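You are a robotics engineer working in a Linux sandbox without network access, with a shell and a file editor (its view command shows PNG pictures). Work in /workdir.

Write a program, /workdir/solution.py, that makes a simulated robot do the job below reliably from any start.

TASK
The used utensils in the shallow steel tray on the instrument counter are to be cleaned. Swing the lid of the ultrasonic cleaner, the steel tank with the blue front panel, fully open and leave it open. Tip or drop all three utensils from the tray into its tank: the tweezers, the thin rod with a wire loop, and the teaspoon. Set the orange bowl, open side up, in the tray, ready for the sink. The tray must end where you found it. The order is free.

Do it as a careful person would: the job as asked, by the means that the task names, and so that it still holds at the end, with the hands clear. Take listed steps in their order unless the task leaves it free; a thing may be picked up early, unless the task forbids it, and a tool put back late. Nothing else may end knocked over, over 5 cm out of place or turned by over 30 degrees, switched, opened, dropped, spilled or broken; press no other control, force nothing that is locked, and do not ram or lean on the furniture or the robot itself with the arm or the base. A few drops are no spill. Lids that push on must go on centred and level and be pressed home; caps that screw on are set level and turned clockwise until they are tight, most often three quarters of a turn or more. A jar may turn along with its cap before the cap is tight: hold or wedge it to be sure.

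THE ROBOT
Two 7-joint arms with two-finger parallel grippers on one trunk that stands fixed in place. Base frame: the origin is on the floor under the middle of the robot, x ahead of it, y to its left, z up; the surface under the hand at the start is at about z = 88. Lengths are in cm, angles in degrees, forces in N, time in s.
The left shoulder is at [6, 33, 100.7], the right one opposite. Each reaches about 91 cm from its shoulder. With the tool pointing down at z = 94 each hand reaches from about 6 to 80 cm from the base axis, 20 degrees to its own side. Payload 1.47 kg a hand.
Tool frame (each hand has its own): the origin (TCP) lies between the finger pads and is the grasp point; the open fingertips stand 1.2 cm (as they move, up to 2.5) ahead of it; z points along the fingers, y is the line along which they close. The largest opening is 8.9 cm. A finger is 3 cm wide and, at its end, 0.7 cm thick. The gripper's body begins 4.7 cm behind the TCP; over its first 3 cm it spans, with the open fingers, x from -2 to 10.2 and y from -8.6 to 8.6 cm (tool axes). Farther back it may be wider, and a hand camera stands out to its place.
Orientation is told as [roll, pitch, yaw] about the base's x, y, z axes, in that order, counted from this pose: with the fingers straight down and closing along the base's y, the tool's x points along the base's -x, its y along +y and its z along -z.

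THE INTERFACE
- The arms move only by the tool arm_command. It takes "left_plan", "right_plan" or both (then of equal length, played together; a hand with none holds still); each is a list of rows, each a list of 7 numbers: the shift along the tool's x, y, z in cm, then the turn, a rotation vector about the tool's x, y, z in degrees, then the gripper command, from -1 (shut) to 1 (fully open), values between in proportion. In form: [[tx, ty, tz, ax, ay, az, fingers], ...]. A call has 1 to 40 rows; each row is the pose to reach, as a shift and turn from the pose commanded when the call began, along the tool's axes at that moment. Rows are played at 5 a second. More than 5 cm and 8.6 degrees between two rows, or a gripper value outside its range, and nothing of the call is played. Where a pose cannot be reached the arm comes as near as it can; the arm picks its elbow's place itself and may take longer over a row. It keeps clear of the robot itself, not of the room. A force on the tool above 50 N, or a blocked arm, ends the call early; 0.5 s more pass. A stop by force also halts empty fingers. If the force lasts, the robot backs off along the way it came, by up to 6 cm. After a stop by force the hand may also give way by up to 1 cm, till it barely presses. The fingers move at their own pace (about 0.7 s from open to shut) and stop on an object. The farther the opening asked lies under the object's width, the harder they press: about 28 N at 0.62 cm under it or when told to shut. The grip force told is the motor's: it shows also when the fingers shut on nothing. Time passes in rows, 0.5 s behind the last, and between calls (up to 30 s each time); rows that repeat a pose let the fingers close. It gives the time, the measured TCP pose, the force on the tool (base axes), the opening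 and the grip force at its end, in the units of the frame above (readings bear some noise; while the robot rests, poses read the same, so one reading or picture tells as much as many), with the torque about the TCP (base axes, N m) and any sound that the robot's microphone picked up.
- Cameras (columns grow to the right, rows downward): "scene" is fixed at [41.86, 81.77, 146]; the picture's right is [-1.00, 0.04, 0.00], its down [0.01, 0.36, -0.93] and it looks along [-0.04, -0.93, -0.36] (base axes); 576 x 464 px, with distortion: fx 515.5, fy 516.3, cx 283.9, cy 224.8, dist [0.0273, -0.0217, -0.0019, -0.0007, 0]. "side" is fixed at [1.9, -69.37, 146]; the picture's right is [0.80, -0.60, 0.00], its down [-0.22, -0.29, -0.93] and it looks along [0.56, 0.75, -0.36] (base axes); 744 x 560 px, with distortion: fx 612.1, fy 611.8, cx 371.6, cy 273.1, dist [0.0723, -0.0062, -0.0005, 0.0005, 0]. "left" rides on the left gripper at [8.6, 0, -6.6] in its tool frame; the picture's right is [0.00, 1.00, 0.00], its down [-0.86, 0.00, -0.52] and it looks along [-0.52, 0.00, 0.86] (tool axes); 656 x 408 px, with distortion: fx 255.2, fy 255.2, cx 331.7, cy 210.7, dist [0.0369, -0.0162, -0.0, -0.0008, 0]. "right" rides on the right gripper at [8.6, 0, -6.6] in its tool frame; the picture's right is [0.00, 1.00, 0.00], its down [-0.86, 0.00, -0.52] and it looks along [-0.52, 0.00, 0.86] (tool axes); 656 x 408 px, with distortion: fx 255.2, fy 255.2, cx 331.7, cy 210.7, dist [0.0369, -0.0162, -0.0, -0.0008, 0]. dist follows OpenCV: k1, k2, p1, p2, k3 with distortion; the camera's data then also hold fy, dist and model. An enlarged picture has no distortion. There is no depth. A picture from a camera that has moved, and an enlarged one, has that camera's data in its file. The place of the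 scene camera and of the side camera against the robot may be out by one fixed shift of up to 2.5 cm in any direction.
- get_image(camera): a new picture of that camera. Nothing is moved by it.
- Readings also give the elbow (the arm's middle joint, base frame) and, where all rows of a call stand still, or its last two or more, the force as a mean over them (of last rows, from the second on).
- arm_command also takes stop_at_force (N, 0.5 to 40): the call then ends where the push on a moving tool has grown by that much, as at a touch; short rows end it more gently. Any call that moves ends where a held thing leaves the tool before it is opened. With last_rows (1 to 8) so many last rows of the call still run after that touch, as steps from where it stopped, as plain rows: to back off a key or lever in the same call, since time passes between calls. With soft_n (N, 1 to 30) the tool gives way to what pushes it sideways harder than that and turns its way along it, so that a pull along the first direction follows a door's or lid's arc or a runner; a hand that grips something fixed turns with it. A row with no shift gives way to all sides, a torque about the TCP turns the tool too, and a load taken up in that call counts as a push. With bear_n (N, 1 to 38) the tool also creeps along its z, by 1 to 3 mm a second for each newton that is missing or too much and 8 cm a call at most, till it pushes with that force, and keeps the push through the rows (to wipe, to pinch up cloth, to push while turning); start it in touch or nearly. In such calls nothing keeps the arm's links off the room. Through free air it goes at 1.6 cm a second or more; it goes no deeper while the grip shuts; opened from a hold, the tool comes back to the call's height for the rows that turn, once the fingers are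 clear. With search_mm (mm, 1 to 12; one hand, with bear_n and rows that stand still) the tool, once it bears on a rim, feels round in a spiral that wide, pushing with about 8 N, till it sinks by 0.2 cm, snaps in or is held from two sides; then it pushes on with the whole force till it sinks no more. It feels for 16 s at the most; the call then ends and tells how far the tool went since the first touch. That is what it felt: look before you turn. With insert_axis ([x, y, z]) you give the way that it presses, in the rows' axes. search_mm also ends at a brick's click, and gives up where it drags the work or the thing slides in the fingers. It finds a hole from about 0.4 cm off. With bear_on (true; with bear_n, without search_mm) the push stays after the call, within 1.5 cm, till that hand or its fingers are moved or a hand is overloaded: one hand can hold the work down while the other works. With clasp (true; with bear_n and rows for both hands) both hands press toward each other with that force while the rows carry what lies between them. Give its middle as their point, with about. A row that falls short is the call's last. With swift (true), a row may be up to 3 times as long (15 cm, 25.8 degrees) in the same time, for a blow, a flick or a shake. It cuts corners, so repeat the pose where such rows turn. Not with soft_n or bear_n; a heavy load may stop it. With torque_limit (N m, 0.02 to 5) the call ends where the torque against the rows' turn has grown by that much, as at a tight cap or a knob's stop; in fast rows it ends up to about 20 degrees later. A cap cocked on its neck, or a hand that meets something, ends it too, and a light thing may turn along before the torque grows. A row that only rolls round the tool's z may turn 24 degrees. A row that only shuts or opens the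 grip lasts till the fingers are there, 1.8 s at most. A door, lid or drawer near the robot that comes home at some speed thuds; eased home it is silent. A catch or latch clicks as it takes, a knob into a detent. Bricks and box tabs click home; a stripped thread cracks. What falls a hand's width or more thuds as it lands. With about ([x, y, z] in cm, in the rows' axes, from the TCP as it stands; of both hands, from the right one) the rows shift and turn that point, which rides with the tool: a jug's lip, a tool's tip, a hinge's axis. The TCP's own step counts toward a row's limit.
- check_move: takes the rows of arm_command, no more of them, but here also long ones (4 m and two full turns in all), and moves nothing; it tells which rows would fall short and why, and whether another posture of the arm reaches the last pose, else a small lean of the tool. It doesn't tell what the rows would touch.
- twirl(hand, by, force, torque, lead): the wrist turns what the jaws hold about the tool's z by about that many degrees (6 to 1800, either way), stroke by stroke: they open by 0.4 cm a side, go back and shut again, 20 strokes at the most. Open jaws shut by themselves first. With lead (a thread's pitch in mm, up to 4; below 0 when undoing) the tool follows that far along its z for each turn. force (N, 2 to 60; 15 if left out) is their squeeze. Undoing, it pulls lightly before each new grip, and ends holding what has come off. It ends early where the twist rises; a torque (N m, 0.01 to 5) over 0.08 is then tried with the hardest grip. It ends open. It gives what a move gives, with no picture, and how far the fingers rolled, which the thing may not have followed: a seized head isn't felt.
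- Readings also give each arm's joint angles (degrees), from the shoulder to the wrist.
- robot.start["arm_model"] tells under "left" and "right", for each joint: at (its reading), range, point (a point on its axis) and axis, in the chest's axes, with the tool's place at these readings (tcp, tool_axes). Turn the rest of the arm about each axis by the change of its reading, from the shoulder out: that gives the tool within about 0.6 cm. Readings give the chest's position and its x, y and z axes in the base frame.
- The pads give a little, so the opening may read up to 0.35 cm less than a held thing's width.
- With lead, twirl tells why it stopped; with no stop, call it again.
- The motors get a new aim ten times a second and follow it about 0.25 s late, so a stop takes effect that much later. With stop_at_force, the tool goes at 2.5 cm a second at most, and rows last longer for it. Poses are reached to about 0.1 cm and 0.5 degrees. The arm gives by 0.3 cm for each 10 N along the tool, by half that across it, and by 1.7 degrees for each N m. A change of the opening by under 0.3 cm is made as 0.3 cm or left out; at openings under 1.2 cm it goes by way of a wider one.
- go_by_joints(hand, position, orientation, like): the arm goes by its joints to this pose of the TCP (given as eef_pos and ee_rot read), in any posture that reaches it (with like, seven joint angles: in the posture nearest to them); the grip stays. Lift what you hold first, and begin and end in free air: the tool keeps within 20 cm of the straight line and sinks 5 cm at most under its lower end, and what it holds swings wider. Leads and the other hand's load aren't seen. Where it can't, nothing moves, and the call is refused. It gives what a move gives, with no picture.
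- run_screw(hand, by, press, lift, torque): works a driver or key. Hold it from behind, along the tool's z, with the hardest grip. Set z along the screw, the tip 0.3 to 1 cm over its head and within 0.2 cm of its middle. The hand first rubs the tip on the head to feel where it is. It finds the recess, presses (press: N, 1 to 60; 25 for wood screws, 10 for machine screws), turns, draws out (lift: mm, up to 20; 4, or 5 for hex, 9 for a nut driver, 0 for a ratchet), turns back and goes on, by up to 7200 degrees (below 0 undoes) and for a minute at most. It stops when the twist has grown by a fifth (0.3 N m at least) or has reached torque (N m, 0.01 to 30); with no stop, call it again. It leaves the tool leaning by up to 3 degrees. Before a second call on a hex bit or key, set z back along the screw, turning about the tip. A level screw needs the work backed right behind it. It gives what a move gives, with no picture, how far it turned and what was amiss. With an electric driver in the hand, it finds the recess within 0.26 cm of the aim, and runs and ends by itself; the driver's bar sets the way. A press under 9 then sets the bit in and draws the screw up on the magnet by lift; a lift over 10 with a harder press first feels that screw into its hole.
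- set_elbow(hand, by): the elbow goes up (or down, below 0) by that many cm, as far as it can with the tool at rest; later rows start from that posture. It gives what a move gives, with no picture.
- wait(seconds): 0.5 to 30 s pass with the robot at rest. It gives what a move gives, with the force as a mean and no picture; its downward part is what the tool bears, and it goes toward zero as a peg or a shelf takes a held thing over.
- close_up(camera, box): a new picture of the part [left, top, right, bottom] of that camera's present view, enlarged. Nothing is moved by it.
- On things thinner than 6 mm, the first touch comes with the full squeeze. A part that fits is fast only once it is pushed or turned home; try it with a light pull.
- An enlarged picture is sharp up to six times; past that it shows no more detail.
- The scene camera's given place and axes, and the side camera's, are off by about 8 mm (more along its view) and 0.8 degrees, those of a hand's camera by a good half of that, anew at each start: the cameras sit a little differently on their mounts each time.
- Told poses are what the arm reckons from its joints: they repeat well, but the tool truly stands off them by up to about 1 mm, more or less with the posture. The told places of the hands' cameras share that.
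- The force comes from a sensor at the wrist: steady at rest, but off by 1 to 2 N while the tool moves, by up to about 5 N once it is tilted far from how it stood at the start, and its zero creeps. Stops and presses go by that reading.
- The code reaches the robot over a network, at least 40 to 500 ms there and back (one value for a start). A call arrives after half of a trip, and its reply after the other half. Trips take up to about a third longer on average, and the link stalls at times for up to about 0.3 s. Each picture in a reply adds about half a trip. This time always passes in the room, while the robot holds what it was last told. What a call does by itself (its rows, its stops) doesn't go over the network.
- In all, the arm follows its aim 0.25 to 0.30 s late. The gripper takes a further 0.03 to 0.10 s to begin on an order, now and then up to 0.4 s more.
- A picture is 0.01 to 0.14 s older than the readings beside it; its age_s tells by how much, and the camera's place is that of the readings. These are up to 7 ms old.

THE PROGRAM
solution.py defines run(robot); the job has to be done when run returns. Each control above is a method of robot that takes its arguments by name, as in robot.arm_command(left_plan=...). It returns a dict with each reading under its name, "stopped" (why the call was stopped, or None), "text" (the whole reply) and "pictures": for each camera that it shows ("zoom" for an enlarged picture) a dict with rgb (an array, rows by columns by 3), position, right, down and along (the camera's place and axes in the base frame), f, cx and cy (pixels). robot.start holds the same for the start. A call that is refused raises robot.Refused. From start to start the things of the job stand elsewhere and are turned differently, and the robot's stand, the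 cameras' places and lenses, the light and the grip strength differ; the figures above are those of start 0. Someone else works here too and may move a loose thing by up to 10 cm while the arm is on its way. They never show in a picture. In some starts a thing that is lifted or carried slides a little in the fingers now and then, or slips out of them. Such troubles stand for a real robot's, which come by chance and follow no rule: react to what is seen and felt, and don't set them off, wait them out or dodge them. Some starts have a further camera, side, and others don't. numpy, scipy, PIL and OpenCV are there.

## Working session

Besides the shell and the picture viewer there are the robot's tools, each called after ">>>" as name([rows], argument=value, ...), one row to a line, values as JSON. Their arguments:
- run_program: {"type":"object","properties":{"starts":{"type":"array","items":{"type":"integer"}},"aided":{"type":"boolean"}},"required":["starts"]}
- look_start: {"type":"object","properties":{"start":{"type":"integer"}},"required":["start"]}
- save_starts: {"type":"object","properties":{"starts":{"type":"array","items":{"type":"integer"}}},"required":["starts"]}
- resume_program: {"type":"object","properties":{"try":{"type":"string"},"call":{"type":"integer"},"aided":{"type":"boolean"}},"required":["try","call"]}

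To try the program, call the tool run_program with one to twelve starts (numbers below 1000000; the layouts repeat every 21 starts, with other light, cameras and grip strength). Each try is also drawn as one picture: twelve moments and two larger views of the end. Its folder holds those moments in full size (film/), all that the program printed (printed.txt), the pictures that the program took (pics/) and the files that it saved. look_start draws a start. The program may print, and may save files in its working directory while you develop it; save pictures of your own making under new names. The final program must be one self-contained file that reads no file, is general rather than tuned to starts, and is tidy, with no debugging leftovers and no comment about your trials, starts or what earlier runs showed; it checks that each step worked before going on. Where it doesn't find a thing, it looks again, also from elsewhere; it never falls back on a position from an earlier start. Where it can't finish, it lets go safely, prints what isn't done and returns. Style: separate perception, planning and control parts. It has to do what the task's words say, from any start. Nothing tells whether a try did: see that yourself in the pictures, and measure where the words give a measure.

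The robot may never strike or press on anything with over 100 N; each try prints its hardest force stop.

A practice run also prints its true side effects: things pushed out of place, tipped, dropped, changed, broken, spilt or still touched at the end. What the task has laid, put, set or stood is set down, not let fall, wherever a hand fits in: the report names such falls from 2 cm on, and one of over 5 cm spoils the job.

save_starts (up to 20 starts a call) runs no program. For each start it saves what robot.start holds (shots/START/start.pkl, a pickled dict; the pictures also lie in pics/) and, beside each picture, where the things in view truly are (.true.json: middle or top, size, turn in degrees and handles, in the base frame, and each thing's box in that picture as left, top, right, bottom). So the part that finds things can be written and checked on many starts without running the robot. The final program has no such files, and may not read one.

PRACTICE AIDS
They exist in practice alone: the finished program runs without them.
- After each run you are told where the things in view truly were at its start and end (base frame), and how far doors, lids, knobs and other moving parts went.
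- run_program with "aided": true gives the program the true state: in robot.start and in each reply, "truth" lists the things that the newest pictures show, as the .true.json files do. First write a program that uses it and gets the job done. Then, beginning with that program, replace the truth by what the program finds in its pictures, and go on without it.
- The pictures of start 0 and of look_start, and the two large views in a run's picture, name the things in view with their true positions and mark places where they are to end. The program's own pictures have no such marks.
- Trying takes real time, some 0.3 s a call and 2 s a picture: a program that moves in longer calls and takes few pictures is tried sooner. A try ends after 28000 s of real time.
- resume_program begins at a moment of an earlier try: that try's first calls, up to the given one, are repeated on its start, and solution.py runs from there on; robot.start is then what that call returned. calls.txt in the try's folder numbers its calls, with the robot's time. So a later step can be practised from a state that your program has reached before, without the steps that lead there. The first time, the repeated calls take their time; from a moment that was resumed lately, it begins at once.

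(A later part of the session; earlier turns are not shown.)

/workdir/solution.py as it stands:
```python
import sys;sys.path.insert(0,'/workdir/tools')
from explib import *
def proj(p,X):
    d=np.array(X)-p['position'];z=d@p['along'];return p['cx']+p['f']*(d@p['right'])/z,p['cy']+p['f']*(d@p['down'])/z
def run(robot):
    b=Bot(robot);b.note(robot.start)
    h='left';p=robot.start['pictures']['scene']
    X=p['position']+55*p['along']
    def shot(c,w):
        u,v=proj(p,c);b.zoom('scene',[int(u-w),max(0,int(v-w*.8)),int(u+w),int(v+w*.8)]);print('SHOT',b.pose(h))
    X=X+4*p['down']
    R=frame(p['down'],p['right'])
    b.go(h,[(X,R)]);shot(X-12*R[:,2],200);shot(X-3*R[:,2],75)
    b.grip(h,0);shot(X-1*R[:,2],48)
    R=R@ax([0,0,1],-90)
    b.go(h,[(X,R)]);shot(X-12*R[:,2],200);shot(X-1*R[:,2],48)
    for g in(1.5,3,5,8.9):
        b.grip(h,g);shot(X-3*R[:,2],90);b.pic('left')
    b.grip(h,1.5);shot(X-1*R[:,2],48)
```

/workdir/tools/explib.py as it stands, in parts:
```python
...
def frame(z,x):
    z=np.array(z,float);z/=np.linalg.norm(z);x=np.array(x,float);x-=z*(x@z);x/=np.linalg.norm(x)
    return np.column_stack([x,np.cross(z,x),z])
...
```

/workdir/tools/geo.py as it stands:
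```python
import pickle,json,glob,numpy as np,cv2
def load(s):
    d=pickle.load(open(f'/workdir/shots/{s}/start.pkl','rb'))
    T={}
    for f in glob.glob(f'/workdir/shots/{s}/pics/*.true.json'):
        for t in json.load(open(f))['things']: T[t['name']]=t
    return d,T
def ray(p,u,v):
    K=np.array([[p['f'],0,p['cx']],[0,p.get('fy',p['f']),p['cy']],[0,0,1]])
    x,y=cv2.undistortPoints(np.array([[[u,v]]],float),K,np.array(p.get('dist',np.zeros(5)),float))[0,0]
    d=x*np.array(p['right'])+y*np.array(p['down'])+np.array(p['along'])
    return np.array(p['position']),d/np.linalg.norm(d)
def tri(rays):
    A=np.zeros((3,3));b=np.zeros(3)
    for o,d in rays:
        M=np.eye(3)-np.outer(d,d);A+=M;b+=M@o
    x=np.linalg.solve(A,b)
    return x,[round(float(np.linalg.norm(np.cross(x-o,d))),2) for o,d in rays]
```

View /workdir/v/m1.png

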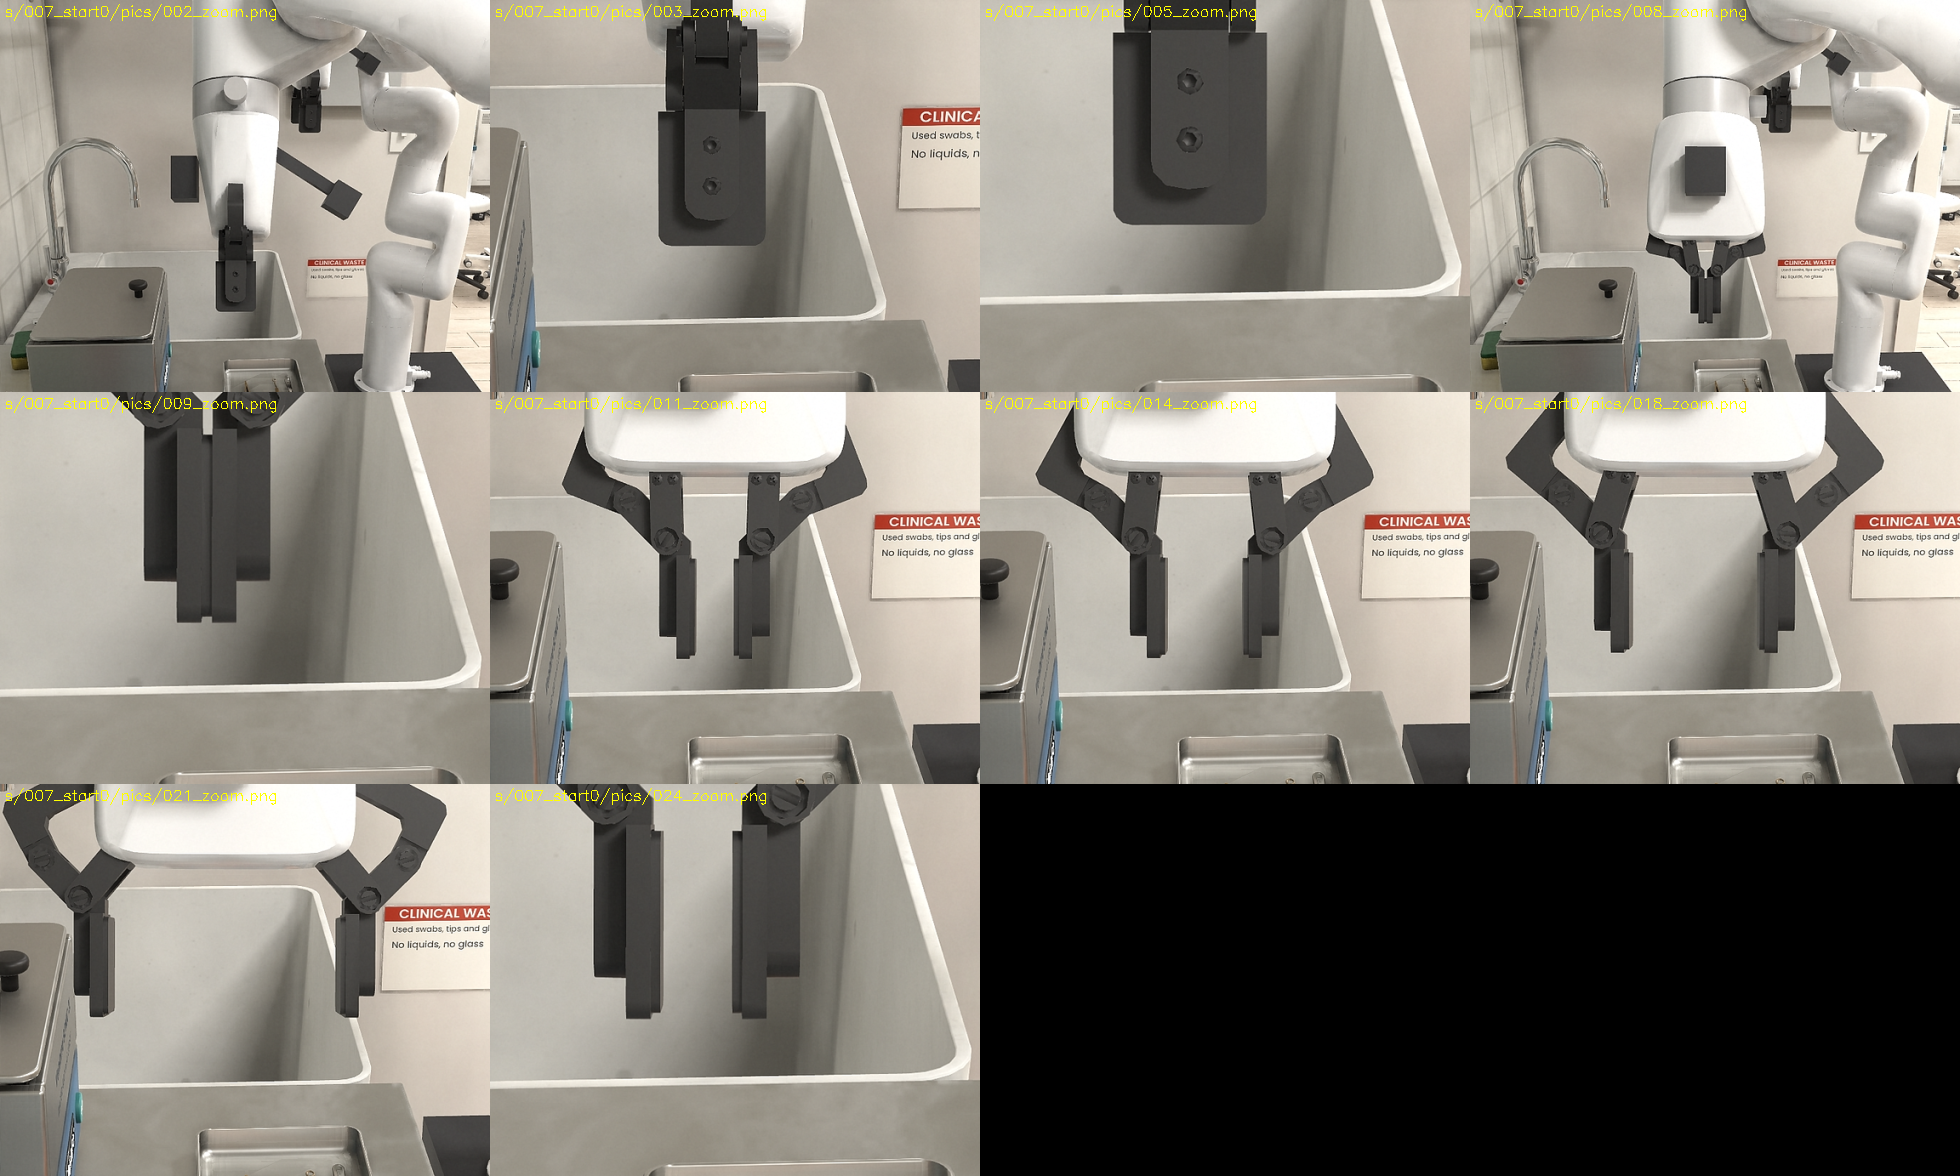

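```bash
mkdir -p /workdir/src; cd /workdir/src; cat > 10_geometry.py <<'E'
# ======================================================================================
# Geometry
# ======================================================================================

UP = np.array([0.0, 0.0, 1.0])
TOOL_DOWN = np.diag([-1.0, 1.0, -1.0])


def turn(axis, degrees):
    return Rotation.from_rotvec(np.radians(degrees) * np.asarray(axis, float)).as_matrix()


def direction(degrees):
    return np.array([np.cos(np.radians(degrees)), np.sin(np.radians(degrees)), 0.0])


def bearing(vector):
    return float(np.degrees(np.arctan2(vector[1], vector[0])))


def wrap(degrees, period=360.0):
    return (degrees + period / 2) % period - period / 2


def norm(vector):
    return float(np.linalg.norm(vector))


class Pose:
    """A rigid frame: origin p and axes R (as columns)."""

    def __init__(self, p, R=np.eye(3)):
        self.p = np.array(p, float)
        self.R = np.array(R, float)

    @classmethod
    def upright(cls, x, y, z, yaw):
        return cls([x, y, z], turn(UP, yaw))

    @property
    def yaw(self):
        return bearing(self.R[:, 0])

    def out(self, points):
        """Points of this frame in its parent frame."""
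        return np.asarray(points, float) @ self.R.T + self.p

    def into(self, points):
        """Points of the parent frame in this frame."""
        return (np.asarray(points, float) - self.p) @ self.R

    def __mul__(self, other):
        return Pose(self.out(other.p), self.R @ other.R)

    def inverse(self):
        return Pose(-self.p @ self.R, self.R.T)

    def shifted(self, vector):
        return Pose(self.p + vector, self.R)

    def raised(self, height):
        return self.shifted(UP * height)

    def at_height(self, z):
        return self.raised(z - self.p[2])

    def backed(self, distance):
        return self.shifted(-distance * self.R[:, 2])

    def angle_to(self, other):
        return float(np.degrees(Rotation.from_matrix(self.R.T @ other.R).magnitude()))


class Solid:
    """A union of boxes (x0, x1, y0, y1, z0, z1) that share one frame."""

    def __init__(self, boxes, pose=Pose([0, 0, 0])):
        self.boxes = np.array(boxes, float).reshape(-1, 3, 2)
        self.pose = pose

    def distance(self, points):
        """Least signed distance of the points from the solid."""
        local = self.pose.into(points)[:, None, :]
        outside = np.maximum(self.boxes[:, :, 0] - local, local - self.boxes[:, :, 1])
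        return float(np.min(np.linalg.norm(np.maximum(outside, 0), axis=2)
                            + np.minimum(outside.max(axis=2), 0)))

    def edge_points(self, spacing):
        """Points along the edges of all boxes."""
        points = []
        for box in self.boxes:
            for axis in range(3):
                spans = list(box)
                spans[axis] = np.linspace(*box[axis], int(np.ptp(box[axis]) / spacing) + 2)
                points.append(np.stack(np.meshgrid(*spans), axis=-1).reshape(-1, 3))
        return self.pose.out(np.unique(np.vstack(points), axis=0))


def tool_axes(yaw, tilt=0.0, heading=0.0):
    """Tool axes: fingers down, turned by yaw, then tilted to point toward the heading."""
    return turn(direction(heading - 90), tilt) @ turn(UP, yaw) @ TOOL_DOWN


def split_axes(R):
    """Inverse of tool_axes: the yaw, and the tilt as a rotation vector in degrees."""
    tilt = np.degrees(np.arccos(np.clip(-R[2, 2], -1, 1)))
    axis = direction(bearing(R[:, 2]) - 90)
    return bearing((turn(axis, -tilt) @ R @ TOOL_DOWN)[:, 0]), axis * tilt

E
cat > 20_models.py <<'E'
# ======================================================================================
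# Shapes of the robot and of the things (cm)
# ======================================================================================

COUNTER_Z = 88.0
HEADROOM_Z = 151.0           # wall cabinets hang over the rear of the counter ...
CABINET_X = 47.0             # ... from about here on
HANDS = ("left", "right")
SHOULDER = {"left": np.array([6.0, 33.0, 100.7]), "right": np.array([6.0, -33.0, 100.7])}
ARM_SPAN = 64.8              # shoulder to wrist centre, stretched
WRIST_BACK, WRIST_ASIDE = 24.7, 7.6
MAX_GAP = 8.88
PAD_HALF_WIDTH = 1.55


def other(hand):
    return "left" if hand == "right" else "right"


def fingertip(gap):
    """How far the fingertips stand ahead of the TCP."""
    return float(np.interp(gap, [0, 1.5, 3, 5, 7, MAX_GAP], [2.42, 2.46, 2.43, 2.22, 1.8, 1.2]))


def finger_boxes(gap):
    tip, inner = fingertip(gap), gap / 2
    one = [(-PAD_HALF_WIDTH, PAD_HALF_WIDTH, inner, inner + 0.72, tip - 4.0, tip),
           (-0.8, 0.8, inner, inner + 1.4, tip - 4.0, tip - 0.87)]
    return one + [(x0, x1, -y1, -y0, z0, z1) for x0, x1, y0, y1, z0, z1 in one]


def palm_boxes(gap):
    """The hand behind the fingers: linkage, housing, connector, camera and wrist."""
    knuckle = float(np.interp(gap, [0, 1.5, 3, 5, MAX_GAP], [5.2, 6.0, 6.6, 7.4, 8.7]))
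    joint = gap / 2 + 1.9
    return [(-1.5, 1.5, -joint, joint, -3.0, fingertip(gap) - 4.0),
            (-1.2, 1.2, -knuckle, knuckle, -8.0, -3.0),
            (-2.9, 2.9, -5.1, 5.1, -9.0, -4.7),
            (-3.9, 3.9, -5.1, 5.1, -16.0, -9.0),
            (-6.1, -3.5, -1.8, 1.8, -12.2, -7.8),
            (7.0, 11.0, -1.5, 1.5, -10.0, -6.0),
            (3.0, 8.0, -0.6, 0.6, -12.8, -8.0),
            (-4.0, 4.0, -5.6, 5.6, -20.0, -16.0),
            (-4.5, 4.5, -4.5, 4.5, -30.0, -20.0)]


@lru_cache(maxsize=None)
def finger_points(gap):
    return Solid(finger_boxes(gap)).edge_points(0.5)


@lru_cache(maxsize=None)
def palm_points(gap):
    return Solid(palm_boxes(gap)).edge_points(2.5)


def hand_points(gap):
    return np.vstack([Solid(finger_boxes(gap)).edge_points(2.0), palm_points(gap)])


def hand_solid(pose, gap):
    return Solid(finger_boxes(gap) + palm_boxes(gap), pose)


class Cleaner:
    """Frame on the counter under its middle; x points from the front panel to the hinge."""

    HALF_DEPTH, HALF_WIDTH, HEIGHT = 8.3, 13.3, 18.0
    HINGE = (8.5, 0.0, 18.6)
    OPEN_ANGLE = 100.0
    LID = (-16.5, -0.5, -13.0, 13.0, -0.4, 0.2)      # in the lid's frame, which sits on the hinge
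    KNOB = np.array([-13.5, 0.0, 2.1])
    KNOB_RADIUS = 1.4
    WALL = 1.3
    TANK_FLOOR = 9.5

    def __init__(self, pose, lid_angle=0.0):
        self.pose = pose
        self.lid_angle = lid_angle

    def lid_frame(self, angle):
        return self.pose * Pose(self.HINGE, turn([0, 1, 0], angle))

    def lid(self, angle=None):
        (x, _, z), r = self.KNOB, self.KNOB_RADIUS
        return Solid([self.LID, (x - r, x + r, -r, r, 0.2, z + 0.4)],
                     self.lid_frame(self.lid_angle if angle is None else angle))

    def body(self):
        d, w, h, t = self.HALF_DEPTH, self.HALF_WIDTH, self.HEIGHT, self.WALL
        dial, button = (-d - 2.2, -d, 6.6, 9.4, 3.6, 6.4), (-d - 0.6, -d, -10.1, -7.9, 3.9, 6.1)
        return Solid([(-d, d, -w, w, 0, self.TANK_FLOOR), dial, button,
                      (-d, t - d, -w, w, 0, h), (d - t, d, -w, w, 0, h),
                      (-d, d, -w, t - w, 0, h), (-d, d, w - t, w, 0, h)], self.pose)


class Tray:
    """Frame on the counter under its middle; x runs along its length."""

    HALF_LENGTH, HALF_WIDTH, HEIGHT, FLOOR, WALL = 10.0, 6.5, 2.5, 0.4, 0.3

    def __init__(self, pose):
        self.pose = pose

    def walls(self):
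        l, w, h, t = self.HALF_LENGTH, self.HALF_WIDTH, self.HEIGHT, self.WALL
        return Solid([(-l, l, -w, t - w, 0, h), (-l, l, w - t, w, 0, h),
                      (-l, t - l, -w, w, 0, h), (l - t, l, -w, w, 0, h)], self.pose)

    def holds(self, point, margin=0.0):
        x, y, _ = np.abs(self.pose.into(point))
        return x < self.HALF_LENGTH - margin and y < self.HALF_WIDTH - margin


class Bowl:
    """Frame under the middle of its foot."""

    RADIUS, HEIGHT = 5.72, 5.3

    def __init__(self, pose):
        self.pose = pose

    def solid(self):
        r, h = self.RADIUS, self.HEIGHT
        return Solid([(-r * a, r * a, -r * b, r * b, 0, h)
                      for a, b in ((1, 0.4), (0.9, 0.7), (0.7, 0.9), (0.4, 1))], self.pose)


class Utensil:
    """Frame under its middle; x runs along it. Parts are (from, to, width, height)."""

    PARTS = {"tweezers": [(-4.8, -2.0, 0.6, 0.8), (-2.0, 4.8, 1.0, 0.8)],
             "rod": [(-6.0, -3.0, 0.5, 0.45), (-3.0, 3.0, 0.6, 0.6), (3.0, 6.0, 0.5, 0.45)],
             "teaspoon": [(-7.0, -3.0, 0.9, 1.0), (-3.0, 2.0, 0.6, 1.4), (2.0, 7.0, 2.9, 1.0)]}
    HOLDS = {"tweezers": (0.0, -1.0, 1.0, -2.0, 2.0, -3.0, 3.0),
             "rod": (0.0, -0.7, 0.7, -1.5, 1.5, -2.5, 2.5),
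             "teaspoon": (0.0, -1.0, -2.0, -3.0, -4.5)}

    def __init__(self, kind, pose):
        self.kind = kind
        self.pose = pose

    def boxes(self):
        return [(a, b, -w / 2, w / 2, 0, h) for a, b, w, h in self.PARTS[self.kind]]

    def solid(self):
        return Solid(self.boxes(), self.pose)

    def width_at(self, along):
        return max(w for a, b, w, _ in self.PARTS[self.kind]
                   if a < along + PAD_HALF_WIDTH and b > along - PAD_HALF_WIDTH)

E
cat > 00_head.py <<'E'
"""Open the ultrasonic cleaner, drop the three utensils into it, set the bowl in the tray."""

from functools import lru_cache
from itertools import product

import cv2
import numpy as np
from scipy import ndimage, optimize
from scipy.spatial.transform import Rotation

E
cat > 40_planning.py <<'E'
# ======================================================================================
# Planning
# ======================================================================================

def azimuth(hand, point):
    return bearing(point - SHOULDER[hand])


def wrist_roll(hand, pose):
    """The last joint's angle, roughly: 0 with the camera facing away from the shoulder."""
    return wrap(split_axes(pose.R)[0] - azimuth(hand, pose.backed(WRIST_BACK).p) - 180)


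def reach_margin(hand, pose):
    """By how much the arm could stretch farther; negative where it can't take the pose."""
    if abs(wrist_roll(hand, pose)) > 158:
        return -1.0
    flange = pose.backed(WRIST_BACK).p - SHOULDER[hand]
    along = flange @ pose.R[:, 2]
    aside = norm(flange - along * pose.R[:, 2])
    return ARM_SPAN - float(np.hypot(along, aside - WRIST_ASIDE))


def interpolate(hand, start, goal, step, step_angle):
    """Poses from start (left out) to goal; the wrist rolls the way that its range allows."""
    yaws, tilts = [], []
    for pose in (start, goal):
        yaws.append(azimuth(hand, pose.backed(WRIST_BACK).p) + 180 + wrist_roll(hand, pose))
        tilts.append(split_axes(pose.R)[1])
    angle = np.hypot(yaws[1] - yaws[0], norm(tilts[1] - tilts[0]))
    count = int(np.ceil(max(norm(goal.p - start.p) / step, angle / step_angle, 1e-6)))
    return [Pose(start.p + s * (goal.p - start.p),
                 turn(tilts[0] + s * (tilts[1] - tilts[0]), 1.0)
                 @ tool_axes(yaws[0] + s * (yaws[1] - yaws[0])))
            for s in np.arange(1, count + 1) / count]


def densify(hand, start, waypoints, step=3.0, step_angle=15.0):
    poses = []
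    for goal in waypoints:
        poses += interpolate(hand, start, goal, step, step_angle)
        start = goal
    return poses


def clearance(poses, points, solids):
    """Least distance from the solids of tool-frame points as they are taken through the poses."""
    cloud = np.vstack([pose.out(points) for pose in poses])
    return min(solid.distance(cloud) for solid in solids)


CABINET = Solid([(CABINET_X, 200, -200, 200, HEADROOM_Z, 300)])
COUNTER = Solid([(0, 200, -200, 200, 0, COUNTER_Z)])


def rest_pose(hand):
    side = np.sign(SHOULDER[hand][1])
    return Pose([30, 40 * side, 126], tool_axes(90 * side))


def plan_route(hand, start, goal, points, solids):
    """Waypoints to the goal that keep the given tool-frame points clear of the solids."""
    top = max(start.p[2], goal.p[2])
    routes = [[goal], [Pose(start.p, goal.R), goal], [Pose(goal.p, start.R), goal]]
    for z in (top, max(top, 116.0), max(top, 126.0)):
        up, over = start.at_height(z), goal.at_height(z)
        routes += [[up, over, goal], [up, Pose(up.p, goal.R), over, goal]]
        for x in (36.0, 30.0):
            out, back = (pose.shifted([min(0.0, x - pose.p[0]), 0, 0]) for pose in (up, over))
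            routes.append([up, out, back, over, goal])
    wanted = min(2.5, clearance([start, goal], points, solids) - 0.1)
    best, best_room = None, -np.inf
    for route in routes:
        poses = densify(hand, start, route)
        room = clearance(poses, points, solids)
        room += min(0.0, min(reach_margin(hand, pose) for pose in poses) - 1.0)
        if room >= wanted:
            return route
        if room > best_room:
            best, best_room = route, room
    return best if best_room > min(0.3, wanted - 0.5) else None


# ---- The lid: one hand lifts it by the knob, the other pushes it on from below -------

HANDOVER_ANGLE = 40.0
KNOB_GAP = 5.5
KNOB_IN_TOOL = np.array([-0.4, 0.0, 1.3])
PUSH_RADIUS = 13.0


class KnobHold:
    def __init__(self, cleaner, hand, swerve, tilt):
        self.cleaner, self.hand, self.swerve, self.tilt = cleaner, hand, swerve, tilt
        shut = cleaner.lid_frame(0)
        knob = shut.out(Cleaner.KNOB)
        heading = azimuth(hand, knob) + swerve
        R = tool_axes(heading + 180, tilt, heading)
        self.on_lid = shut.inverse() * Pose(knob - R @ KNOB_IN_TOOL, R)

    def pose(self, angle):
        return self.cleaner.lid_frame(angle) * self.on_lid


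class LidPush:
    def __init__(self, cleaner, hand, swerve, tilt, aside):
        self.cleaner, self.hand, self.swerve, self.aside = cleaner, hand, swerve, aside
        heading = azimuth(hand, cleaner.lid_frame(60).out([-PUSH_RADIUS, aside, 0])) + swerve
        self.R = tool_axes(heading + 180, tilt, heading)

    def pose(self, angle, short=0.0):
        """The shut fingertips against the lid's underside, or that much short of it."""
        lid = self.cleaner.lid_frame(angle)
        pose = Pose(lid.out([-PUSH_RADIUS, self.aside, 0]), self.R).backed(fingertip(0))
        local = lid.into(pose.out(finger_points(0)))
        under = (local[:, 0] > Cleaner.LID[0]) & (np.abs(local[:, 1]) < Cleaner.LID[3])
        return pose.shifted((Cleaner.LID[4] - short - local[under, 2].max()) * lid.R[:, 2])

    def entry(self):
        inside = self.pose(HANDOVER_ANGLE, short=1.5)
        return [inside.backed(distance) for distance in (10.0, 5.0, 0.0)]


def plan_lid(cleaner):
    """Pairs of a knob hold and a push by the other hand, the most promising first."""
    fixed = [cleaner.body(), CABINET]
    holds, pushes = [], []
    for hand, swerve, tilt in product(HANDS, (0, -15, 15), (45, 55, 65)):
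        hold = KnobHold(cleaner, hand, swerve, tilt)
        poses = [hold.pose(0), hold.pose(HANDOVER_ANGLE), hold.pose(HANDOVER_ANGLE).backed(4)]
        reach = min(reach_margin(hand, pose) for pose in poses)
        room = min(clearance(poses, palm_points(KNOB_GAP), fixed),
                   clearance(poses[:1], palm_points(KNOB_GAP), [cleaner.lid(0)]))
        if reach > 1.5 and room > 1.0:
            holds.append((0.3 * min(reach, 8) + min(room, 3) - 0.05 * abs(swerve) - 0.03 * tilt, hold))
    angles = np.arange(HANDOVER_ANGLE, Cleaner.OPEN_ANGLE + 1, 15)
    for hand, swerve, tilt, aside in product(HANDS, (0, -15, 15), (60, 70), (-9, -6, 6, 9)):
        push = LidPush(cleaner, hand, swerve, tilt, aside)
        poses = [push.pose(angle) for angle in angles]
        reach = min(reach_margin(hand, pose) for pose in poses)
        room = min(clearance(poses + push.entry(), hand_points(0), fixed),
                   2 * clearance(push.entry(), hand_points(0), [cleaner.lid(HANDOVER_ANGLE)]),
                   *(clearance([pose], palm_points(0), [cleaner.lid(angle)])
                     for pose, angle in zip(poses, angles)))
        facing = push.R[:, 2] @ cleaner.lid_frame(HANDOVER_ANGLE).R[:, 2]
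        if reach > 1.5 and room > 1.0:
            pushes.append((0.3 * min(reach, 8) + min(room, 3) - 0.05 * abs(swerve)
                           + 6 * min(facing, 0.15), push))
    pairs = []
    for (hold_score, hold), (push_score, push) in product(holds, pushes):
        if hold.hand != push.hand:
            pairs.append((hold_score + push_score, hold, push))
    pairs.sort(key=lambda pair: -pair[0])
    ranked = []
    for score, hold, push in pairs[:150]:
        holder = hand_solid(hold.pose(HANDOVER_ANGLE), KNOB_GAP)
        room = clearance(push.entry(), hand_points(0), [holder])
        if room > 1.5:
            ranked.append((score + min(room, 5), hold, push))
    return [(hold, push) for _, hold, push in sorted(ranked, key=lambda pair: -pair[0])]


# ---- The utensils --------------------------------------------------------------------

class Pinch:
    """A pose with the fingertips on the floor to both sides of a utensil."""

    def __init__(self, hand, utensil, pose, gap, score):
        self.hand, self.utensil, self.pose, self.gap, self.score = hand, utensil, pose, gap, score


def plan_pinch(hand, utensil, neighbours, low, tall):
    """The pinch with most room. Fingers may graze low solids; tall ones need a wider berth."""
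    near = np.vstack([solid.edge_points(0.4) for solid in neighbours + low])
    near = near[np.linalg.norm(near - utensil.pose.p, axis=1) < 16]
    best = None
    for along, flip, lean, play, offset in product(Utensil.HOLDS[utensil.kind], (0, 180),
                                                   (0, -8, 8, -16, 16), (0.6, 1.0, 1.6), (0, -0.15, 0.15)):
        gap = round(max(1.25, utensil.width_at(along) + play), 2)
        yaw = utensil.pose.yaw + flip
        R = tool_axes(yaw, lean, utensil.pose.yaw + 90)
        pose = Pose(utensil.pose.out([along, offset, 0]), R).backed(fingertip(gap))
        pose = pose.raised(utensil.pose.p[2] - pose.out(finger_points(gap))[:, 2].min())
        inside = (gap - utensil.width_at(along)) / 2 - abs(offset)
        score = (-0.04 * abs(along) - 0.012 * abs(lean) - 0.1 * play
                 - 0.002 * max(0.0, abs(wrist_roll(hand, pose)) - 60))
        if reach_margin(hand, pose) < 1.5 or (best and score + min(inside, 0.5) < best.score):
            continue
        beside = min(inside, hand_solid(pose, gap).distance(near) if len(near) else 1.0)
        berth = clearance([pose, pose.backed(6)], palm_points(gap), tall)
        score += min(beside, 0.5) + 2 * min(beside, 0.1) - 0.2 + 0.5 * min(berth - 1.5, 0)
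        if berth > 0.4 and (best is None or score > best.score):
            best = Pinch(hand, utensil, pose, gap, score)
    return best


def plan_drop(hand, cleaner, held_points):
    """A pose that holds the utensil low in the tank, lengthwise and clear of the walls."""
    solids = [cleaner.body(), cleaner.lid(), CABINET]
    middle = held_points.mean(axis=0)
    best, best_score = None, -np.inf
    for flip, tilt, forward, depth in product((90, -90), (0, 12, 24), (0, -1, -2), (3.5, 2.0)):
        target = cleaner.pose.out([forward, 0, Cleaner.HEIGHT - depth])
        R = tool_axes(cleaner.pose.yaw + flip, tilt, azimuth(hand, target))
        pose = Pose(target - R @ middle, R)
        poses = [pose, pose.raised(4), pose.raised(8)]
        reach = min(reach_margin(hand, p) for p in poses)
        room = min(clearance(poses, hand_points(3.0), solids), clearance(poses, held_points, solids) - 2)
        score = (min(room, 2.5) + 0.3 * min(reach, 6) + 0.3 * depth - 0.02 * tilt
                 - 0.01 * abs(wrist_roll(hand, pose)))
        if reach > 1.0 and room > 0.5 and score > best_score:
            best, best_score = pose, score
    return best


def utensil_hand(cleaner):
    """The hand that reaches into the tank without passing over the open lid."""
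    def ease(hand):
        way = cleaner.pose.p - SHOULDER[hand]
        return direction(bearing(way)) @ cleaner.pose.R[:, 0] - norm(way) / 40
    return max(HANDS, key=ease)

E
cat > 50_control.py <<'E'
# ======================================================================================
# Control
# ======================================================================================

class Trouble(Exception):
    """A step did not work out; the job looks again and tries anew."""


class Dropped(Trouble):
    """A held thing has left the fingers."""


class Arms:
    """Moves the hands through poses given in the base frame, and keeps the newest readings."""

    MAX_ROWS = 40

    def __init__(self, robot):
        self.robot = robot
        self.readings = dict(robot.start)
        self.asked_gap = {hand: self.gap(hand) for hand in HANDS}

    def pose(self, hand):
        R = Rotation.from_euler("xyz", self.readings[hand + "_ee_rot"], degrees=True).as_matrix()
        return Pose(self.readings[hand + "_eef_pos"], R @ TOOL_DOWN)

    def gap(self, hand):
        return self.readings[hand + "_finger_gap"]

    def force(self, hand):
        return np.array(self.readings[hand + "_ft_force"])

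    def _rows(self, hand, poses):
        start = self.pose(hand).inverse()
        fingers = float(np.clip(2 * self.asked_gap[hand] / MAX_GAP - 1, -1, 1))
        steps = [start * pose for pose in poses]
        return [[*step.p.tolist(), *Rotation.from_matrix(step.R).as_rotvec(degrees=True).tolist(), fingers]
                for step in steps]

    def _play(self, paths, **options):
        """Plays one pose a row for each hand in paths; returns why it was stopped, or None."""
        count = max(map(len, paths.values()))
        paths = {hand: poses + poses[-1:] * (count - len(poses)) for hand, poses in paths.items()}
        for first in range(0, count, self.MAX_ROWS):
            plans = {hand + "_plan": self._rows(hand, poses[first:first + self.MAX_ROWS])
                     for hand, poses in paths.items()}
            self.readings = self.robot.arm_command(**plans, **options)
            if self.readings["stopped"]:
                return self.readings["stopped"]
        return None

    def reachable(self, hand, waypoints):
        poses = densify(hand, self.pose(hand), waypoints, 6.0, 25.0)
        reply = self.robot.check_move(**{hand + "_plan": self._rows(hand, poses[-self.MAX_ROWS:])})
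        return "fall short" not in reply["text"]

    def move_together(self, routes, step=3.5, step_angle=8.0):
        stopped = self._play({hand: densify(hand, self.pose(hand), route, step, step_angle)
                              for hand, route in routes.items()})
        if stopped:
            raise Trouble(f"a move was stopped: {stopped}")
        for hand, route in routes.items():
            pose = self.pose(hand)
            if norm(pose.p - route[-1].p) > 1.0 or pose.angle_to(route[-1]) > 4.0:
                raise Trouble(f"the {hand} hand fell short of a pose")

    def move(self, hand, route, gap=None, **pace):
        if gap is not None:
            self.asked_gap[hand] = gap
        self.move_together({hand: route}, **pace)

    def feel(self, hand, route, force, step):
        """Follows the route gently; tells whether a touch ended it."""
        poses = densify(hand, self.pose(hand), route, step, 6.0)
        return self._play({hand: poses}, stop_at_force=force) is not None

    def grip(self, hand, gap):
        """Sets the opening with the hand at rest; returns the opening reached."""
        self.asked_gap[hand] = gap
        self._play({hand: [self.pose(hand)] * 2})
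        return self.gap(hand)

E
cat > exp_job.py <<'E'
class TruthEyes:
    def __init__(s,robot,arms): s.robot=robot;s.T={};s.note(robot.start)
    def note(s,r):
        for t in r['truth']: s.T[t['name']]=t
    def look(s,c='scene'):
        s.note(s.robot.get_image(camera=c))
    def cleaner(s):
        L=s.T['ultrasonic cleaner lid'];c=s.T['ultrasonic cleaner']
        b=np.array(L['pivot'])-c['centre'];
        return Cleaner(Pose.upright(*c['centre'][:2],88,c['yaw']+90),L['now'])
    def tray(s):
        c=s.T['used instrument tray'];return Tray(Pose.upright(*c['centre'][:2],88,c['yaw']))
    def bowl(s):
        c=s.T['orange mask bowl'];return Bowl(Pose.upright(*c['centre'][:2],c['foot_top_z'][0],0))
    def utensils(s):
        out=[]
        for k,n in(('tweezers','used tweezers'),('rod','used extractor'),('teaspoon','teaspoon')):
            c=s.T[n]
            if c['centre'][2]<95: out.append(Utensil(k,Pose.upright(*c['centre'][:2],c['foot_top_z'][0],c['yaw'])))
        return out

def travel(arms,hand,goal,solids,gap=None,extra=None,**pace):
    g=max(arms.gap(hand),gap or 0)
    pts=hand_points(round(g,1))
    if extra is not None: pts=np.vstack([pts,extra])
    o=other(hand)
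    route=plan_route(hand,arms.pose(hand),goal,pts,solids+[CABINET,COUNTER,hand_solid(arms.pose(o),arms.gap(o))])
    if route is None: raise Trouble('no route')
    arms.move(hand,route,gap,**pace)

def run(robot):
    arms=Arms(robot);eyes=TruthEyes(robot,arms)
    arms.move_together({h:[Pose(arms.pose(h).p*[0,0,1]+rest_pose(h).p*[1,1,0],arms.pose(h).R),rest_pose(h)] for h in HANDS})
    cl=eyes.cleaner()
    hold,push=plan_lid(cl)[0]
    log('plan',hold.hand,hold.swerve,hold.tilt,push.hand,push.swerve,push.aside)
    H,P=hold.hand,push.hand
    travel(arms,H,hold.pose(0).backed(7),[cl.body(),cl.lid()],KNOB_GAP)
    arms.feel(H,[hold.pose(0)],6,0.5)
    log('knob gap',arms.grip(H,0))
    arms.move(H,[hold.pose(a) for a in np.arange(4,HANDOVER_ANGLE+1,4)])
    e=push.entry()
    travel(arms,P,e[0],[cl.body(),cl.lid(HANDOVER_ANGLE)],0)
    log('entry',arms.feel(P,e[1:]+[push.pose(HANDOVER_ANGLE,0.2)],4,0.5))
    eyes.look()
    arms.grip(H,KNOB_GAP)
    arms.move(H,[arms.pose(H).backed(5)])
    travel(arms,H,rest_pose(H),[cl.body(),cl.lid(HANDOVER_ANGLE)])
    log('push',arms.feel(P,[push.pose(a) for a in np.arange(45,96,5)],6,0.5))
    eyes.look();log('lid',eyes.cleaner().lid_angle)
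    log('push end',arms.feel(P,[push.pose(a) for a in (98,101,104)],2.5,0.1), cl.lid_frame(100).into(arms.pose(P).p)-cl.lid_frame(100).into(push.pose(100).p))
    arms.move(P,[arms.pose(P).backed(8)])
    eyes.look();cl=eyes.cleaner();log('lid',cl.lid_angle)
    U=utensil_hand(cl)
    if U!=P: travel(arms,P,rest_pose(P),[cl.body(),cl.lid()])
    for n in range(7):
        tray=eyes.tray()
        tall=[cl.body(),cl.lid()]
        side=np.sign(SHOULDER[U][1])
        travel(arms,U,Pose(tray.pose.p+[-2,4*side,19],tool_axes(90*side)),tall,3)
        eyes.look(U);eyes.look()
        us=eyes.utensils();tray=eyes.tray()
        if not us: break
        low=[tray.walls(),eyes.bowl().solid()]
        ps=[plan_pinch(U,u,[v.solid() for v in us if v is not u],low,tall) for u in us]
        log('pinches',[(p.utensil.kind,round(p.score,2)) for p in ps if p])
        p=max((p for p in ps if p),key=lambda p:p.score)
        log('pinch',p.utensil.kind,p.gap,p.utensil.pose.into(p.pose.out([0,0,2.45])),split_axes(p.pose.R))
        travel(arms,U,p.pose.backed(4),tall,p.gap)
        t=arms.feel(U,[p.pose.backed(0.4)],4,0.5) or arms.feel(U,[p.pose.raised(-0.5)],3,0.1)
        log('touch',t,arms.pose(U).p-p.pose.p)
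        arms.move(U,[arms.pose(U).raised(0.1)])
        log('gap',arms.grip(U,0))
        held=arms.pose(U).into(p.utensil.solid().edge_points(2))
        try:
            arms.move(U,[arms.pose(U).backed(4)],step=1)
            drop=plan_drop(U,cl,held)
            travel(arms,U,drop.raised(8),tall,extra=held,step=2.5)
            log('down',arms.feel(U,[drop],4,0.5),arms.gap(U))
            eyes.look(U)
            arms.grip(U,3)
            arms.move(U,[drop.raised(8)])
        except Trouble as e:
            log('TROUBLE',e)
            eyes.look(U);eyes.look()
            print('trouble',e,p.utensil.kind,arms.pose(U).p)
E
cat > dev_tail.py <<'E'


_logf=open('log.txt','w')
def log(*a):
    print(*[np.round(x,2) if isinstance(x,np.ndarray) else x for x in a],file=_logf,flush=True)
class _Spy:
    def __init__(s,r): s._r=r;s.start=r.start;s.Refused=r.Refused;s.n=0;s.T={}; s._t(r.start)
    def _t(s,l):
        for t in l.get('truth',[]):
            if not any(k in t['name'] for k in('used','teaspoon','bowl','jug','lid')) and t['name']!='ultrasonic cleaner': continue
            v=(t['centre'],t.get('yaw'),t.get('tilt'),t.get('now'))
            o=s.T.get(t['name'])
            if o is None or np.abs(np.subtract(o[0],v[0])).max()>0.15 or o[1:]!=v[1:]:
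                s.T[t['name']]=v;log('      truth',t['name'],*v)
    def __getattr__(s,k):
        f=getattr(s._r,k)
        def g(**kw):
            l=f(**kw);s.n+=1
            if k in('arm_command','go_by_joints','set_elbow','wait'):
                for h in HANDS:
                    if h+'_plan' in kw or kw.get('hand')==h or k=='wait':
                        log(f'  #{s.n}',l['t'],h[0],len(kw.get(h+'_plan',[])),l[h+'_eef_pos'],l[h+'_ee_rot'],'F',l[h+'_ft_force'],'g',l[h+'_finger_gap'],'q',[round(q) for q in l[h+'_joint angles']],l['stopped'] or '',*[(a,l[a]) for a in l if not a.startswith(('left_','right_','chest','left j','right j')) and a not in('t','text','pictures','truth','stopped','arm_model')])
            elif k=='check_move': log(f'  #{s.n} check',l['text'][:200])
            else: log(f'  #{s.n}',k,kw)
            s._t(l)
            return l
        return g
_run=run
def run(robot):
    _run(_Spy(robot))
E
cd /workdir; cat src/00_head.py src/10_geometry.py src/20_models.py src/40_planning.py src/50_control.py src/exp_job.py src/dev_tail.py > solution.py
cat > tools/planlid.py <<'E'
import sys,time,os;sys.path.insert(0,'/workdir/tools');sys.path.insert(0,'/workdir')
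os.chdir('/tmp')
from geo import load
from solution import *
for s in range(21):
    d,T=load(s);d['truth']=list(T.values())
    class R: start=d
    e=TruthEyes(R,None);cl=e.cleaner();t=time.time();L=plan_lid(cl);t=time.time()-t
    h,p=L[0]
    cl.lid_angle=100;U=utensil_hand(cl)
    us=e.utensils();tray=e.tray();low=[tray.walls(),e.bowl().solid()];tall=[cl.body(),cl.lid()]
    t2=time.time();ps=[plan_pinch(U,u,[v.solid() for v in us if v is not u],low,tall) for u in us];t2=time.time()-t2
    held=ps[2].pose.into(ps[2].utensil.solid().edge_points(2));dr=plan_drop(U,cl,held)
    print(s,round(cl.pose.yaw),len(L),h.hand,h.swerve,h.tilt,'|',p.hand,p.swerve,p.aside,round(t,1),U,[(round(q.score,2),q.gap) for q in ps],round(t2,1),cl.pose.into(dr.p).round(1),np.round(norm(split_axes(dr.R)[1])),round(wrist_roll(U,dr)))
E
python3 tools/planlid.py
```

```text
0 0 15 left 0 65 | right 0 -9 0.4 right [(0.4, 2.0), (0.07, 1.25), (-0.18, 1.25)] 1.6 [-1.2 -1.2 18. ] 12.0 62
1 -7 10 right 0 65 | left 15 9 0.3 right [(0.4, 2.0), (0.07, 1.25), (-0.18, 1.25)] 1.8 [-1.2 -1.3 18. ] 12.0 60
2 8 24 left 0 55 | right 0 -9 0.3 right [(0.4, 2.0), (0.07, 1.25), (-0.18, 1.25)] 1.6 [-1.2 -1.2 18. ] 12.0 68
3 -71 12 right 0 45 | left -15 -9 0.3 left [(0.4, 2.0), (0.07, 1.25), (-0.18, 1.25)] 1.2 [-1.5  0.8 18.2] 12.0 50
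4 -13 27 right 0 55 | left 0 9 0.3 right [(0.4, 2.0), (0.07, 1.25), (-0.18, 1.25)] 1.3 [-0.8 -1.  18.1] 0.0 50Traceback (most recent call last):
  File "/workdir/tools/planlid.py", line 9, in <module>
    h,p=L[0]
        ~^^^
IndexError: list index out of range
```

```bash
cd /workdir; cat > /tmp/a.py <<'E'
import sys,time,os;sys.path.insert(0,'/workdir/tools');sys.path.insert(0,'/workdir')
os.chdir('/tmp')
from geo import load
from solution import *
for s in (5,0):
    d,T=load(s);d['truth']=list(T.values())
    class R: start=d
    e=TruthEyes(R,None);cl=e.cleaner()
    for hh,ph in(('right','left'),):
      for tilt,sw in product((45,65),(0,-15,-30)):
        hold=KnobHold(cl,hh,sw,tilt);holder=hand_solid(hold.pose(40),KNOB_GAP)
        print(s,hh,tilt,sw,round(reach_margin(hh,hold.pose(0)),1),round(reach_margin(hh,hold.pose(40)),1),[(a,psw,round(clearance(LidPush(cl,ph,psw,70,a).entry(),hand_points(0),[holder]),1),round(clearance(LidPush(cl,ph,psw,70,a).entry(),hand_points(0),[cl.lid(40)]),1)) for a in(-9,9) for psw in(-15,0,15)])
E
python3 /tmp/a.py
```

```text
5 right 45 0 19.7 24.4 [(-9, -15, 6.8, 1.5), (-9, 0, 6.8, 1.5), (-9, 15, 6.7, 1.0), (9, -15, 3.1, 0.6), (9, 0, 1.2, -0.1), (9, 15, -0.4, -0.6)]
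5 right 45 -15 19.0 23.8 [(-9, -15, 6.5, 1.5), (-9, 0, 6.4, 1.5), (-9, 15, 5.8, 1.0), (9, -15, 2.5, 0.6), (9, 0, 0.6, -0.1), (9, 15, -0.6, -0.6)]
5 right 45 -30 17.0 21.9 [(-9, -15, 6.1, 1.5), (-9, 0, 5.5, 1.5), (-9, 15, 4.7, 1.0), (9, -15, 1.9, 0.6), (9, 0, -0.0, -0.1), (9, 15, -0.3, -0.6)]
5 right 65 0 26.1 28.4 [(-9, -15, 4.5, 1.5), (-9, 0, 4.5, 1.5), (-9, 15, 4.4, 1.0), (9, -15, 3.0, 0.6), (9, 0, 1.1, -0.1), (9, 15, -0.3, -0.6)]
5 right 65 -15 25.3 28.0 [(-9, -15, 3.1, 1.5), (-9, 0, 3.2, 1.5), (-9, 15, 3.1, 1.0), (9, -15, 2.3, 0.6), (9, 0, 0.3, -0.1), (9, 15, -0.6, -0.6)]
5 right 65 -30 23.0 26.1 [(-9, -15, 3.0, 1.5), (-9, 0, 3.0, 1.5), (-9, 15, 2.2, 1.0), (9, -15, 1.6, 0.6), (9, 0, 0.1, -0.1), (9, 15, -0.4, -0.6)]
0 right 45 0 27.0 3.3 [(-9, -15, -0.6, -0.2), (-9, 0, -0.2, 0.5), (-9, 15, 0.9, 1.5), (9, -15, 6.3, 1.5), (9, 0, 6.2, 1.5), (9, 15, 5.8, 1.5)]
0 right 45 -15 26.3 2.2 [(-9, -15, -0.8, -0.2), (-9, 0, 0.5, 0.5), (-9, 15, 1.2, 1.5), (9, -15, 5.9, 1.5), (9, 0, 5.8, 1.5), (9, 15, 5.5, 1.5)]
0 right 45 -30 24.3 0.4 [(-9, -15, -0.1, -0.2), (-9, 0, 1.7, 0.5), (-9, 15, 2.5, 1.5), (9, -15, 5.7, 1.5), (9, 0, 5.6, 1.5), (9, 15, 4.9, 1.5)]
0 right 65 0 34.1 12.5 [(-9, -15, -1.3, -0.2), (-9, 0, -1.0, 0.5), (-9, 15, -1.0, 1.5), (9, -15, 6.1, 1.5), (9, 0, 6.0, 1.5), (9, 15, 5.5, 1.5)]
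0 right 65 -15 33.2 11.0 [(-9, -15, -1.6, -0.2), (-9, 0, -0.9, 0.5), (-9, 15, -0.9, 1.5), (9, -15, 5.7, 1.5), (9, 0, 4.9, 1.5), (9, 15, 3.9, 1.5)]
0 right 65 -30 30.7 8.5 [(-9, -15, -1.5, -0.2), (-9, 0, -1.0, 0.5), (-9, 15, -0.1, 1.5), (9, -15, 4.2, 1.5), (9, 0, 3.6, 1.5), (9, 15, 3.1, 1.5)]
```

```bash
cd /workdir; cat > /tmp/a.py <<'E'
import sys,time,os;sys.path.insert(0,'/workdir/tools');sys.path.insert(0,'/workdir')
os.chdir('/tmp')
from geo import load
from solution import *
for s in (5,):
    d,T=load(s);d['truth']=list(T.values())
    class R: start=d
    e=TruthEyes(R,None);cl=e.cleaner()
    fixed=[cl.body(),CABINET]
    for hand,sw,tilt,aside in product(('left',),(0,-15,-30),(60,70,80),(-9,)):
        push=LidPush(cl,hand,sw,tilt,aside);angles=[40,55,70,85,100]
        poses=[push.pose(a) for a in angles]
        print(sw,tilt,round(min(reach_margin(hand,p) for p in poses),1),round(clearance(poses+push.entry(),hand_points(0),fixed),1),[round(clearance([p],palm_points(0),[cl.lid(a)]),1) for p,a in zip(poses,angles)])
E
python3 /tmp/a.py
```

```text
0 60 19.9 5.2 [-0.2, 0.2, 0.9, 1.5, 1.9]
0 70 23.1 5.2 [0.2, 0.7, 1.3, 1.7, 2.0]
0 80 25.3 4.9 [0.8, 1.2, 1.6, 1.9, 2.1]
-15 60 19.6 5.3 [0.1, 0.9, 1.6, 2.3, 2.7]
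-15 70 22.8 5.2 [0.7, 1.4, 2.1, 2.6, 2.9]
-15 80 25.0 4.9 [1.3, 1.9, 2.4, 2.8, 2.9]
-30 60 17.6 5.3 [0.5, 1.5, 2.2, 2.9, 3.4]
-30 70 20.7 5.3 [1.2, 2.0, 2.7, 3.2, 3.5]
-30 80 23.1 5.1 [1.8, 2.5, 3.1, 3.4, 3.6]
```

```bash
cd /workdir; python3 - <<'E'
import re
s=open('src/20_models.py').read()
s=s.replace("""    return [(-1.5, 1.5, -joint, joint, -3.0, fingertip(gap) - 4.0),
            (-1.2, 1.2, -knuckle, knuckle, -8.0, -3.0),""","""    return [(-1.5, 1.5, -joint, joint, -4.7, fingertip(gap) - 4.0),
            (-0.8, 0.8, -joint - 1.8, joint + 1.8, -4.7, -2.9),
            (-0.8, 0.8, -knuckle, knuckle, -8.0, -3.9),""")
open('src/20_models.py','w').write(s)
s=open('src/40_planning.py').read()
s=s.replace("product(HANDS, (0, -15, 15), (60, 70), (-9, -6, 6, 9))","product(HANDS, (0, -15, 15, -30, 30), (65, 75), (-9, -6, 6, 9))")
open('src/40_planning.py','w').write(s)
E
cat > mk_exp.sh <<'E'
cd /workdir; cat src/00_head.py src/10_geometry.py src/20_models.py src/40_planning.py src/50_control.py src/exp_job.py src/dev_tail.py > solution.py
E
sh mk_exp.sh; sed -i 's/p.hand,p.swerve,p.aside/p.hand,p.swerve,round(norm(split_axes(p.R)[1])),p.aside/' tools/planlid.py; python3 tools/planlid.py
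```

```text
0 0 62 left 0 65 | right 0 75 -9 0.8 right [(0.4, 2.0), (0.07, 1.25), (-0.18, 1.25)] 1.9 [-0.2 -1.2 18. ] 12.0 63
1 -7 54 right 0 65 | left 0 75 9 0.7 right [(0.4, 2.0), (0.07, 1.25), (-0.18, 1.25)] 1.8 [-0.2 -1.3 18. ] 12.0 61
2 8 70 left 0 55 | right 0 75 -9 0.8 right [(0.4, 2.0), (0.07, 1.25), (-0.18, 1.25)] 1.7 [-0.2 -1.2 18. ] 12.0 68
3 -71 66 right 0 45 | left 0 75 -9 0.6 left [(0.4, 2.0), (0.07, 1.25), (-0.18, 1.25)] 1.5 [-1.5  0.8 18.2] 12.0 50
4 -13 90 right 0 55 | left 0 75 9 0.8 right [(0.4, 2.0), (0.07, 1.25), (-0.18, 1.25)] 1.9 [-0.8 -1.  18.1] 0.0 50
5 -86 30 right 0 45 | left -15 75 -9 0.6 left [(0.4, 2.0), (0.07, 1.25), (-0.18, 1.25)] 1.5 [-0.5  0.7 18.2] 12.0 37
6 -3 77 left 0 65 | right 0 75 -9 0.6 right [(0.32, 2.0), (0.05, 1.25), (-0.18, 1.25)] 1.7 [-0.2 -1.3 18. ] 12.0 59
7 -1 101 left 0 55 | right 0 75 -9 0.7 right [(0.3, 2.0), (-0.12, 1.25), (-0.18, 1.25)] 1.9 [-0.8 -1.  18.1] 0.0 61
8 -88 12 right 0 45 | left -30 75 -9 0.4 left [(0.4, 2.0), (-0.03, 1.25), (-0.18, 1.25)] 1.8 [-1.6  0.2 18.3] 24.0 28
9 -9 45 right 0 65 | left 0 75 9 0.6 right [(0.4, 2.0), (0.07, 1.25), (-0.18, 1.25)] 1.5 [-0.8 -1.  18.1] 0.0 64
10 -1 103 left 0 65 | right 0 75 -9 0.7 right [(0.4, 2.0), (0.07, 1.25), (-0.18, 1.25)] 1.5 [-0.2 -1.3 18. ] 12.0 59
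11 -12 31 right 0 65 | left 0 75 9 0.5 right [(0.4, 2.0), (0.07, 1.25), (-0.18, 1.25)] 1.5 [-0.2 -1.2 18. ] 12.0 63
12 0 62 left 0 65 | right 0 75 -9 0.6 left [(0.4, 2.0), (0.07, 1.25), (-0.18, 1.25)] 1.3 [-0.2 -0.8 18.2] 12.0 -57
13 -9 71 right 0 65 | left 0 75 9 0.6 right [(0.4, 2.0), (0.07, 1.25), (-0.18, 1.25)] 1.5 [-0.1 -1.3 18. ] 12.0 54
14 -84 36 right 0 45 | left -15 75 -9 0.4 left [(0.38, 2.0), (0.07, 1.25), (-0.18, 1.25)] 1.4 [-0.5  0.7 18.2] 12.0 40
15 -9 68 right 0 65 | left 0 75 9 0.6 right [(0.4, 2.0), (0.07, 1.25), (-0.18, 1.25)] 1.4 [-0.2 -1.3 18. ] 12.0 57
16 17 110 left 0 55 | right 0 75 -9 0.8 right [(0.4, 2.0), (0.07, 1.25), (-0.18, 1.25)] 1.4 [-0.2 -1.1 18. ] 12.0 78
17 -12 17 right 15 55 | left 0 75 9 0.6 right [(0.4, 2.0), (0.07, 1.25), (-0.18, 1.25)] 2.0 [-0.8 -1.  18.1] 0.0 66
18 78 42 left 0 45 | right 15 75 9 0.7 right [(0.4, 2.0), (0.07, 1.25), (-0.18, 1.25)] 1.9 [-0.5  1.3 17.9] 12.0 -43
19 0 62 left 0 65 | right 0 75 -9 0.8 right [(0.4, 2.0), (0.07, 1.25), (-0.18, 1.25)] 1.9 [-0.2 -1.2 18. ] 12.0 63
20 -17 51 right 0 65 | left 0 75 9 0.7 right [(0.4, 2.0), (0.07, 1.25), (-0.18, 1.25)] 1.9 [-0.1 -1.3 18. ] 12.0 53
```

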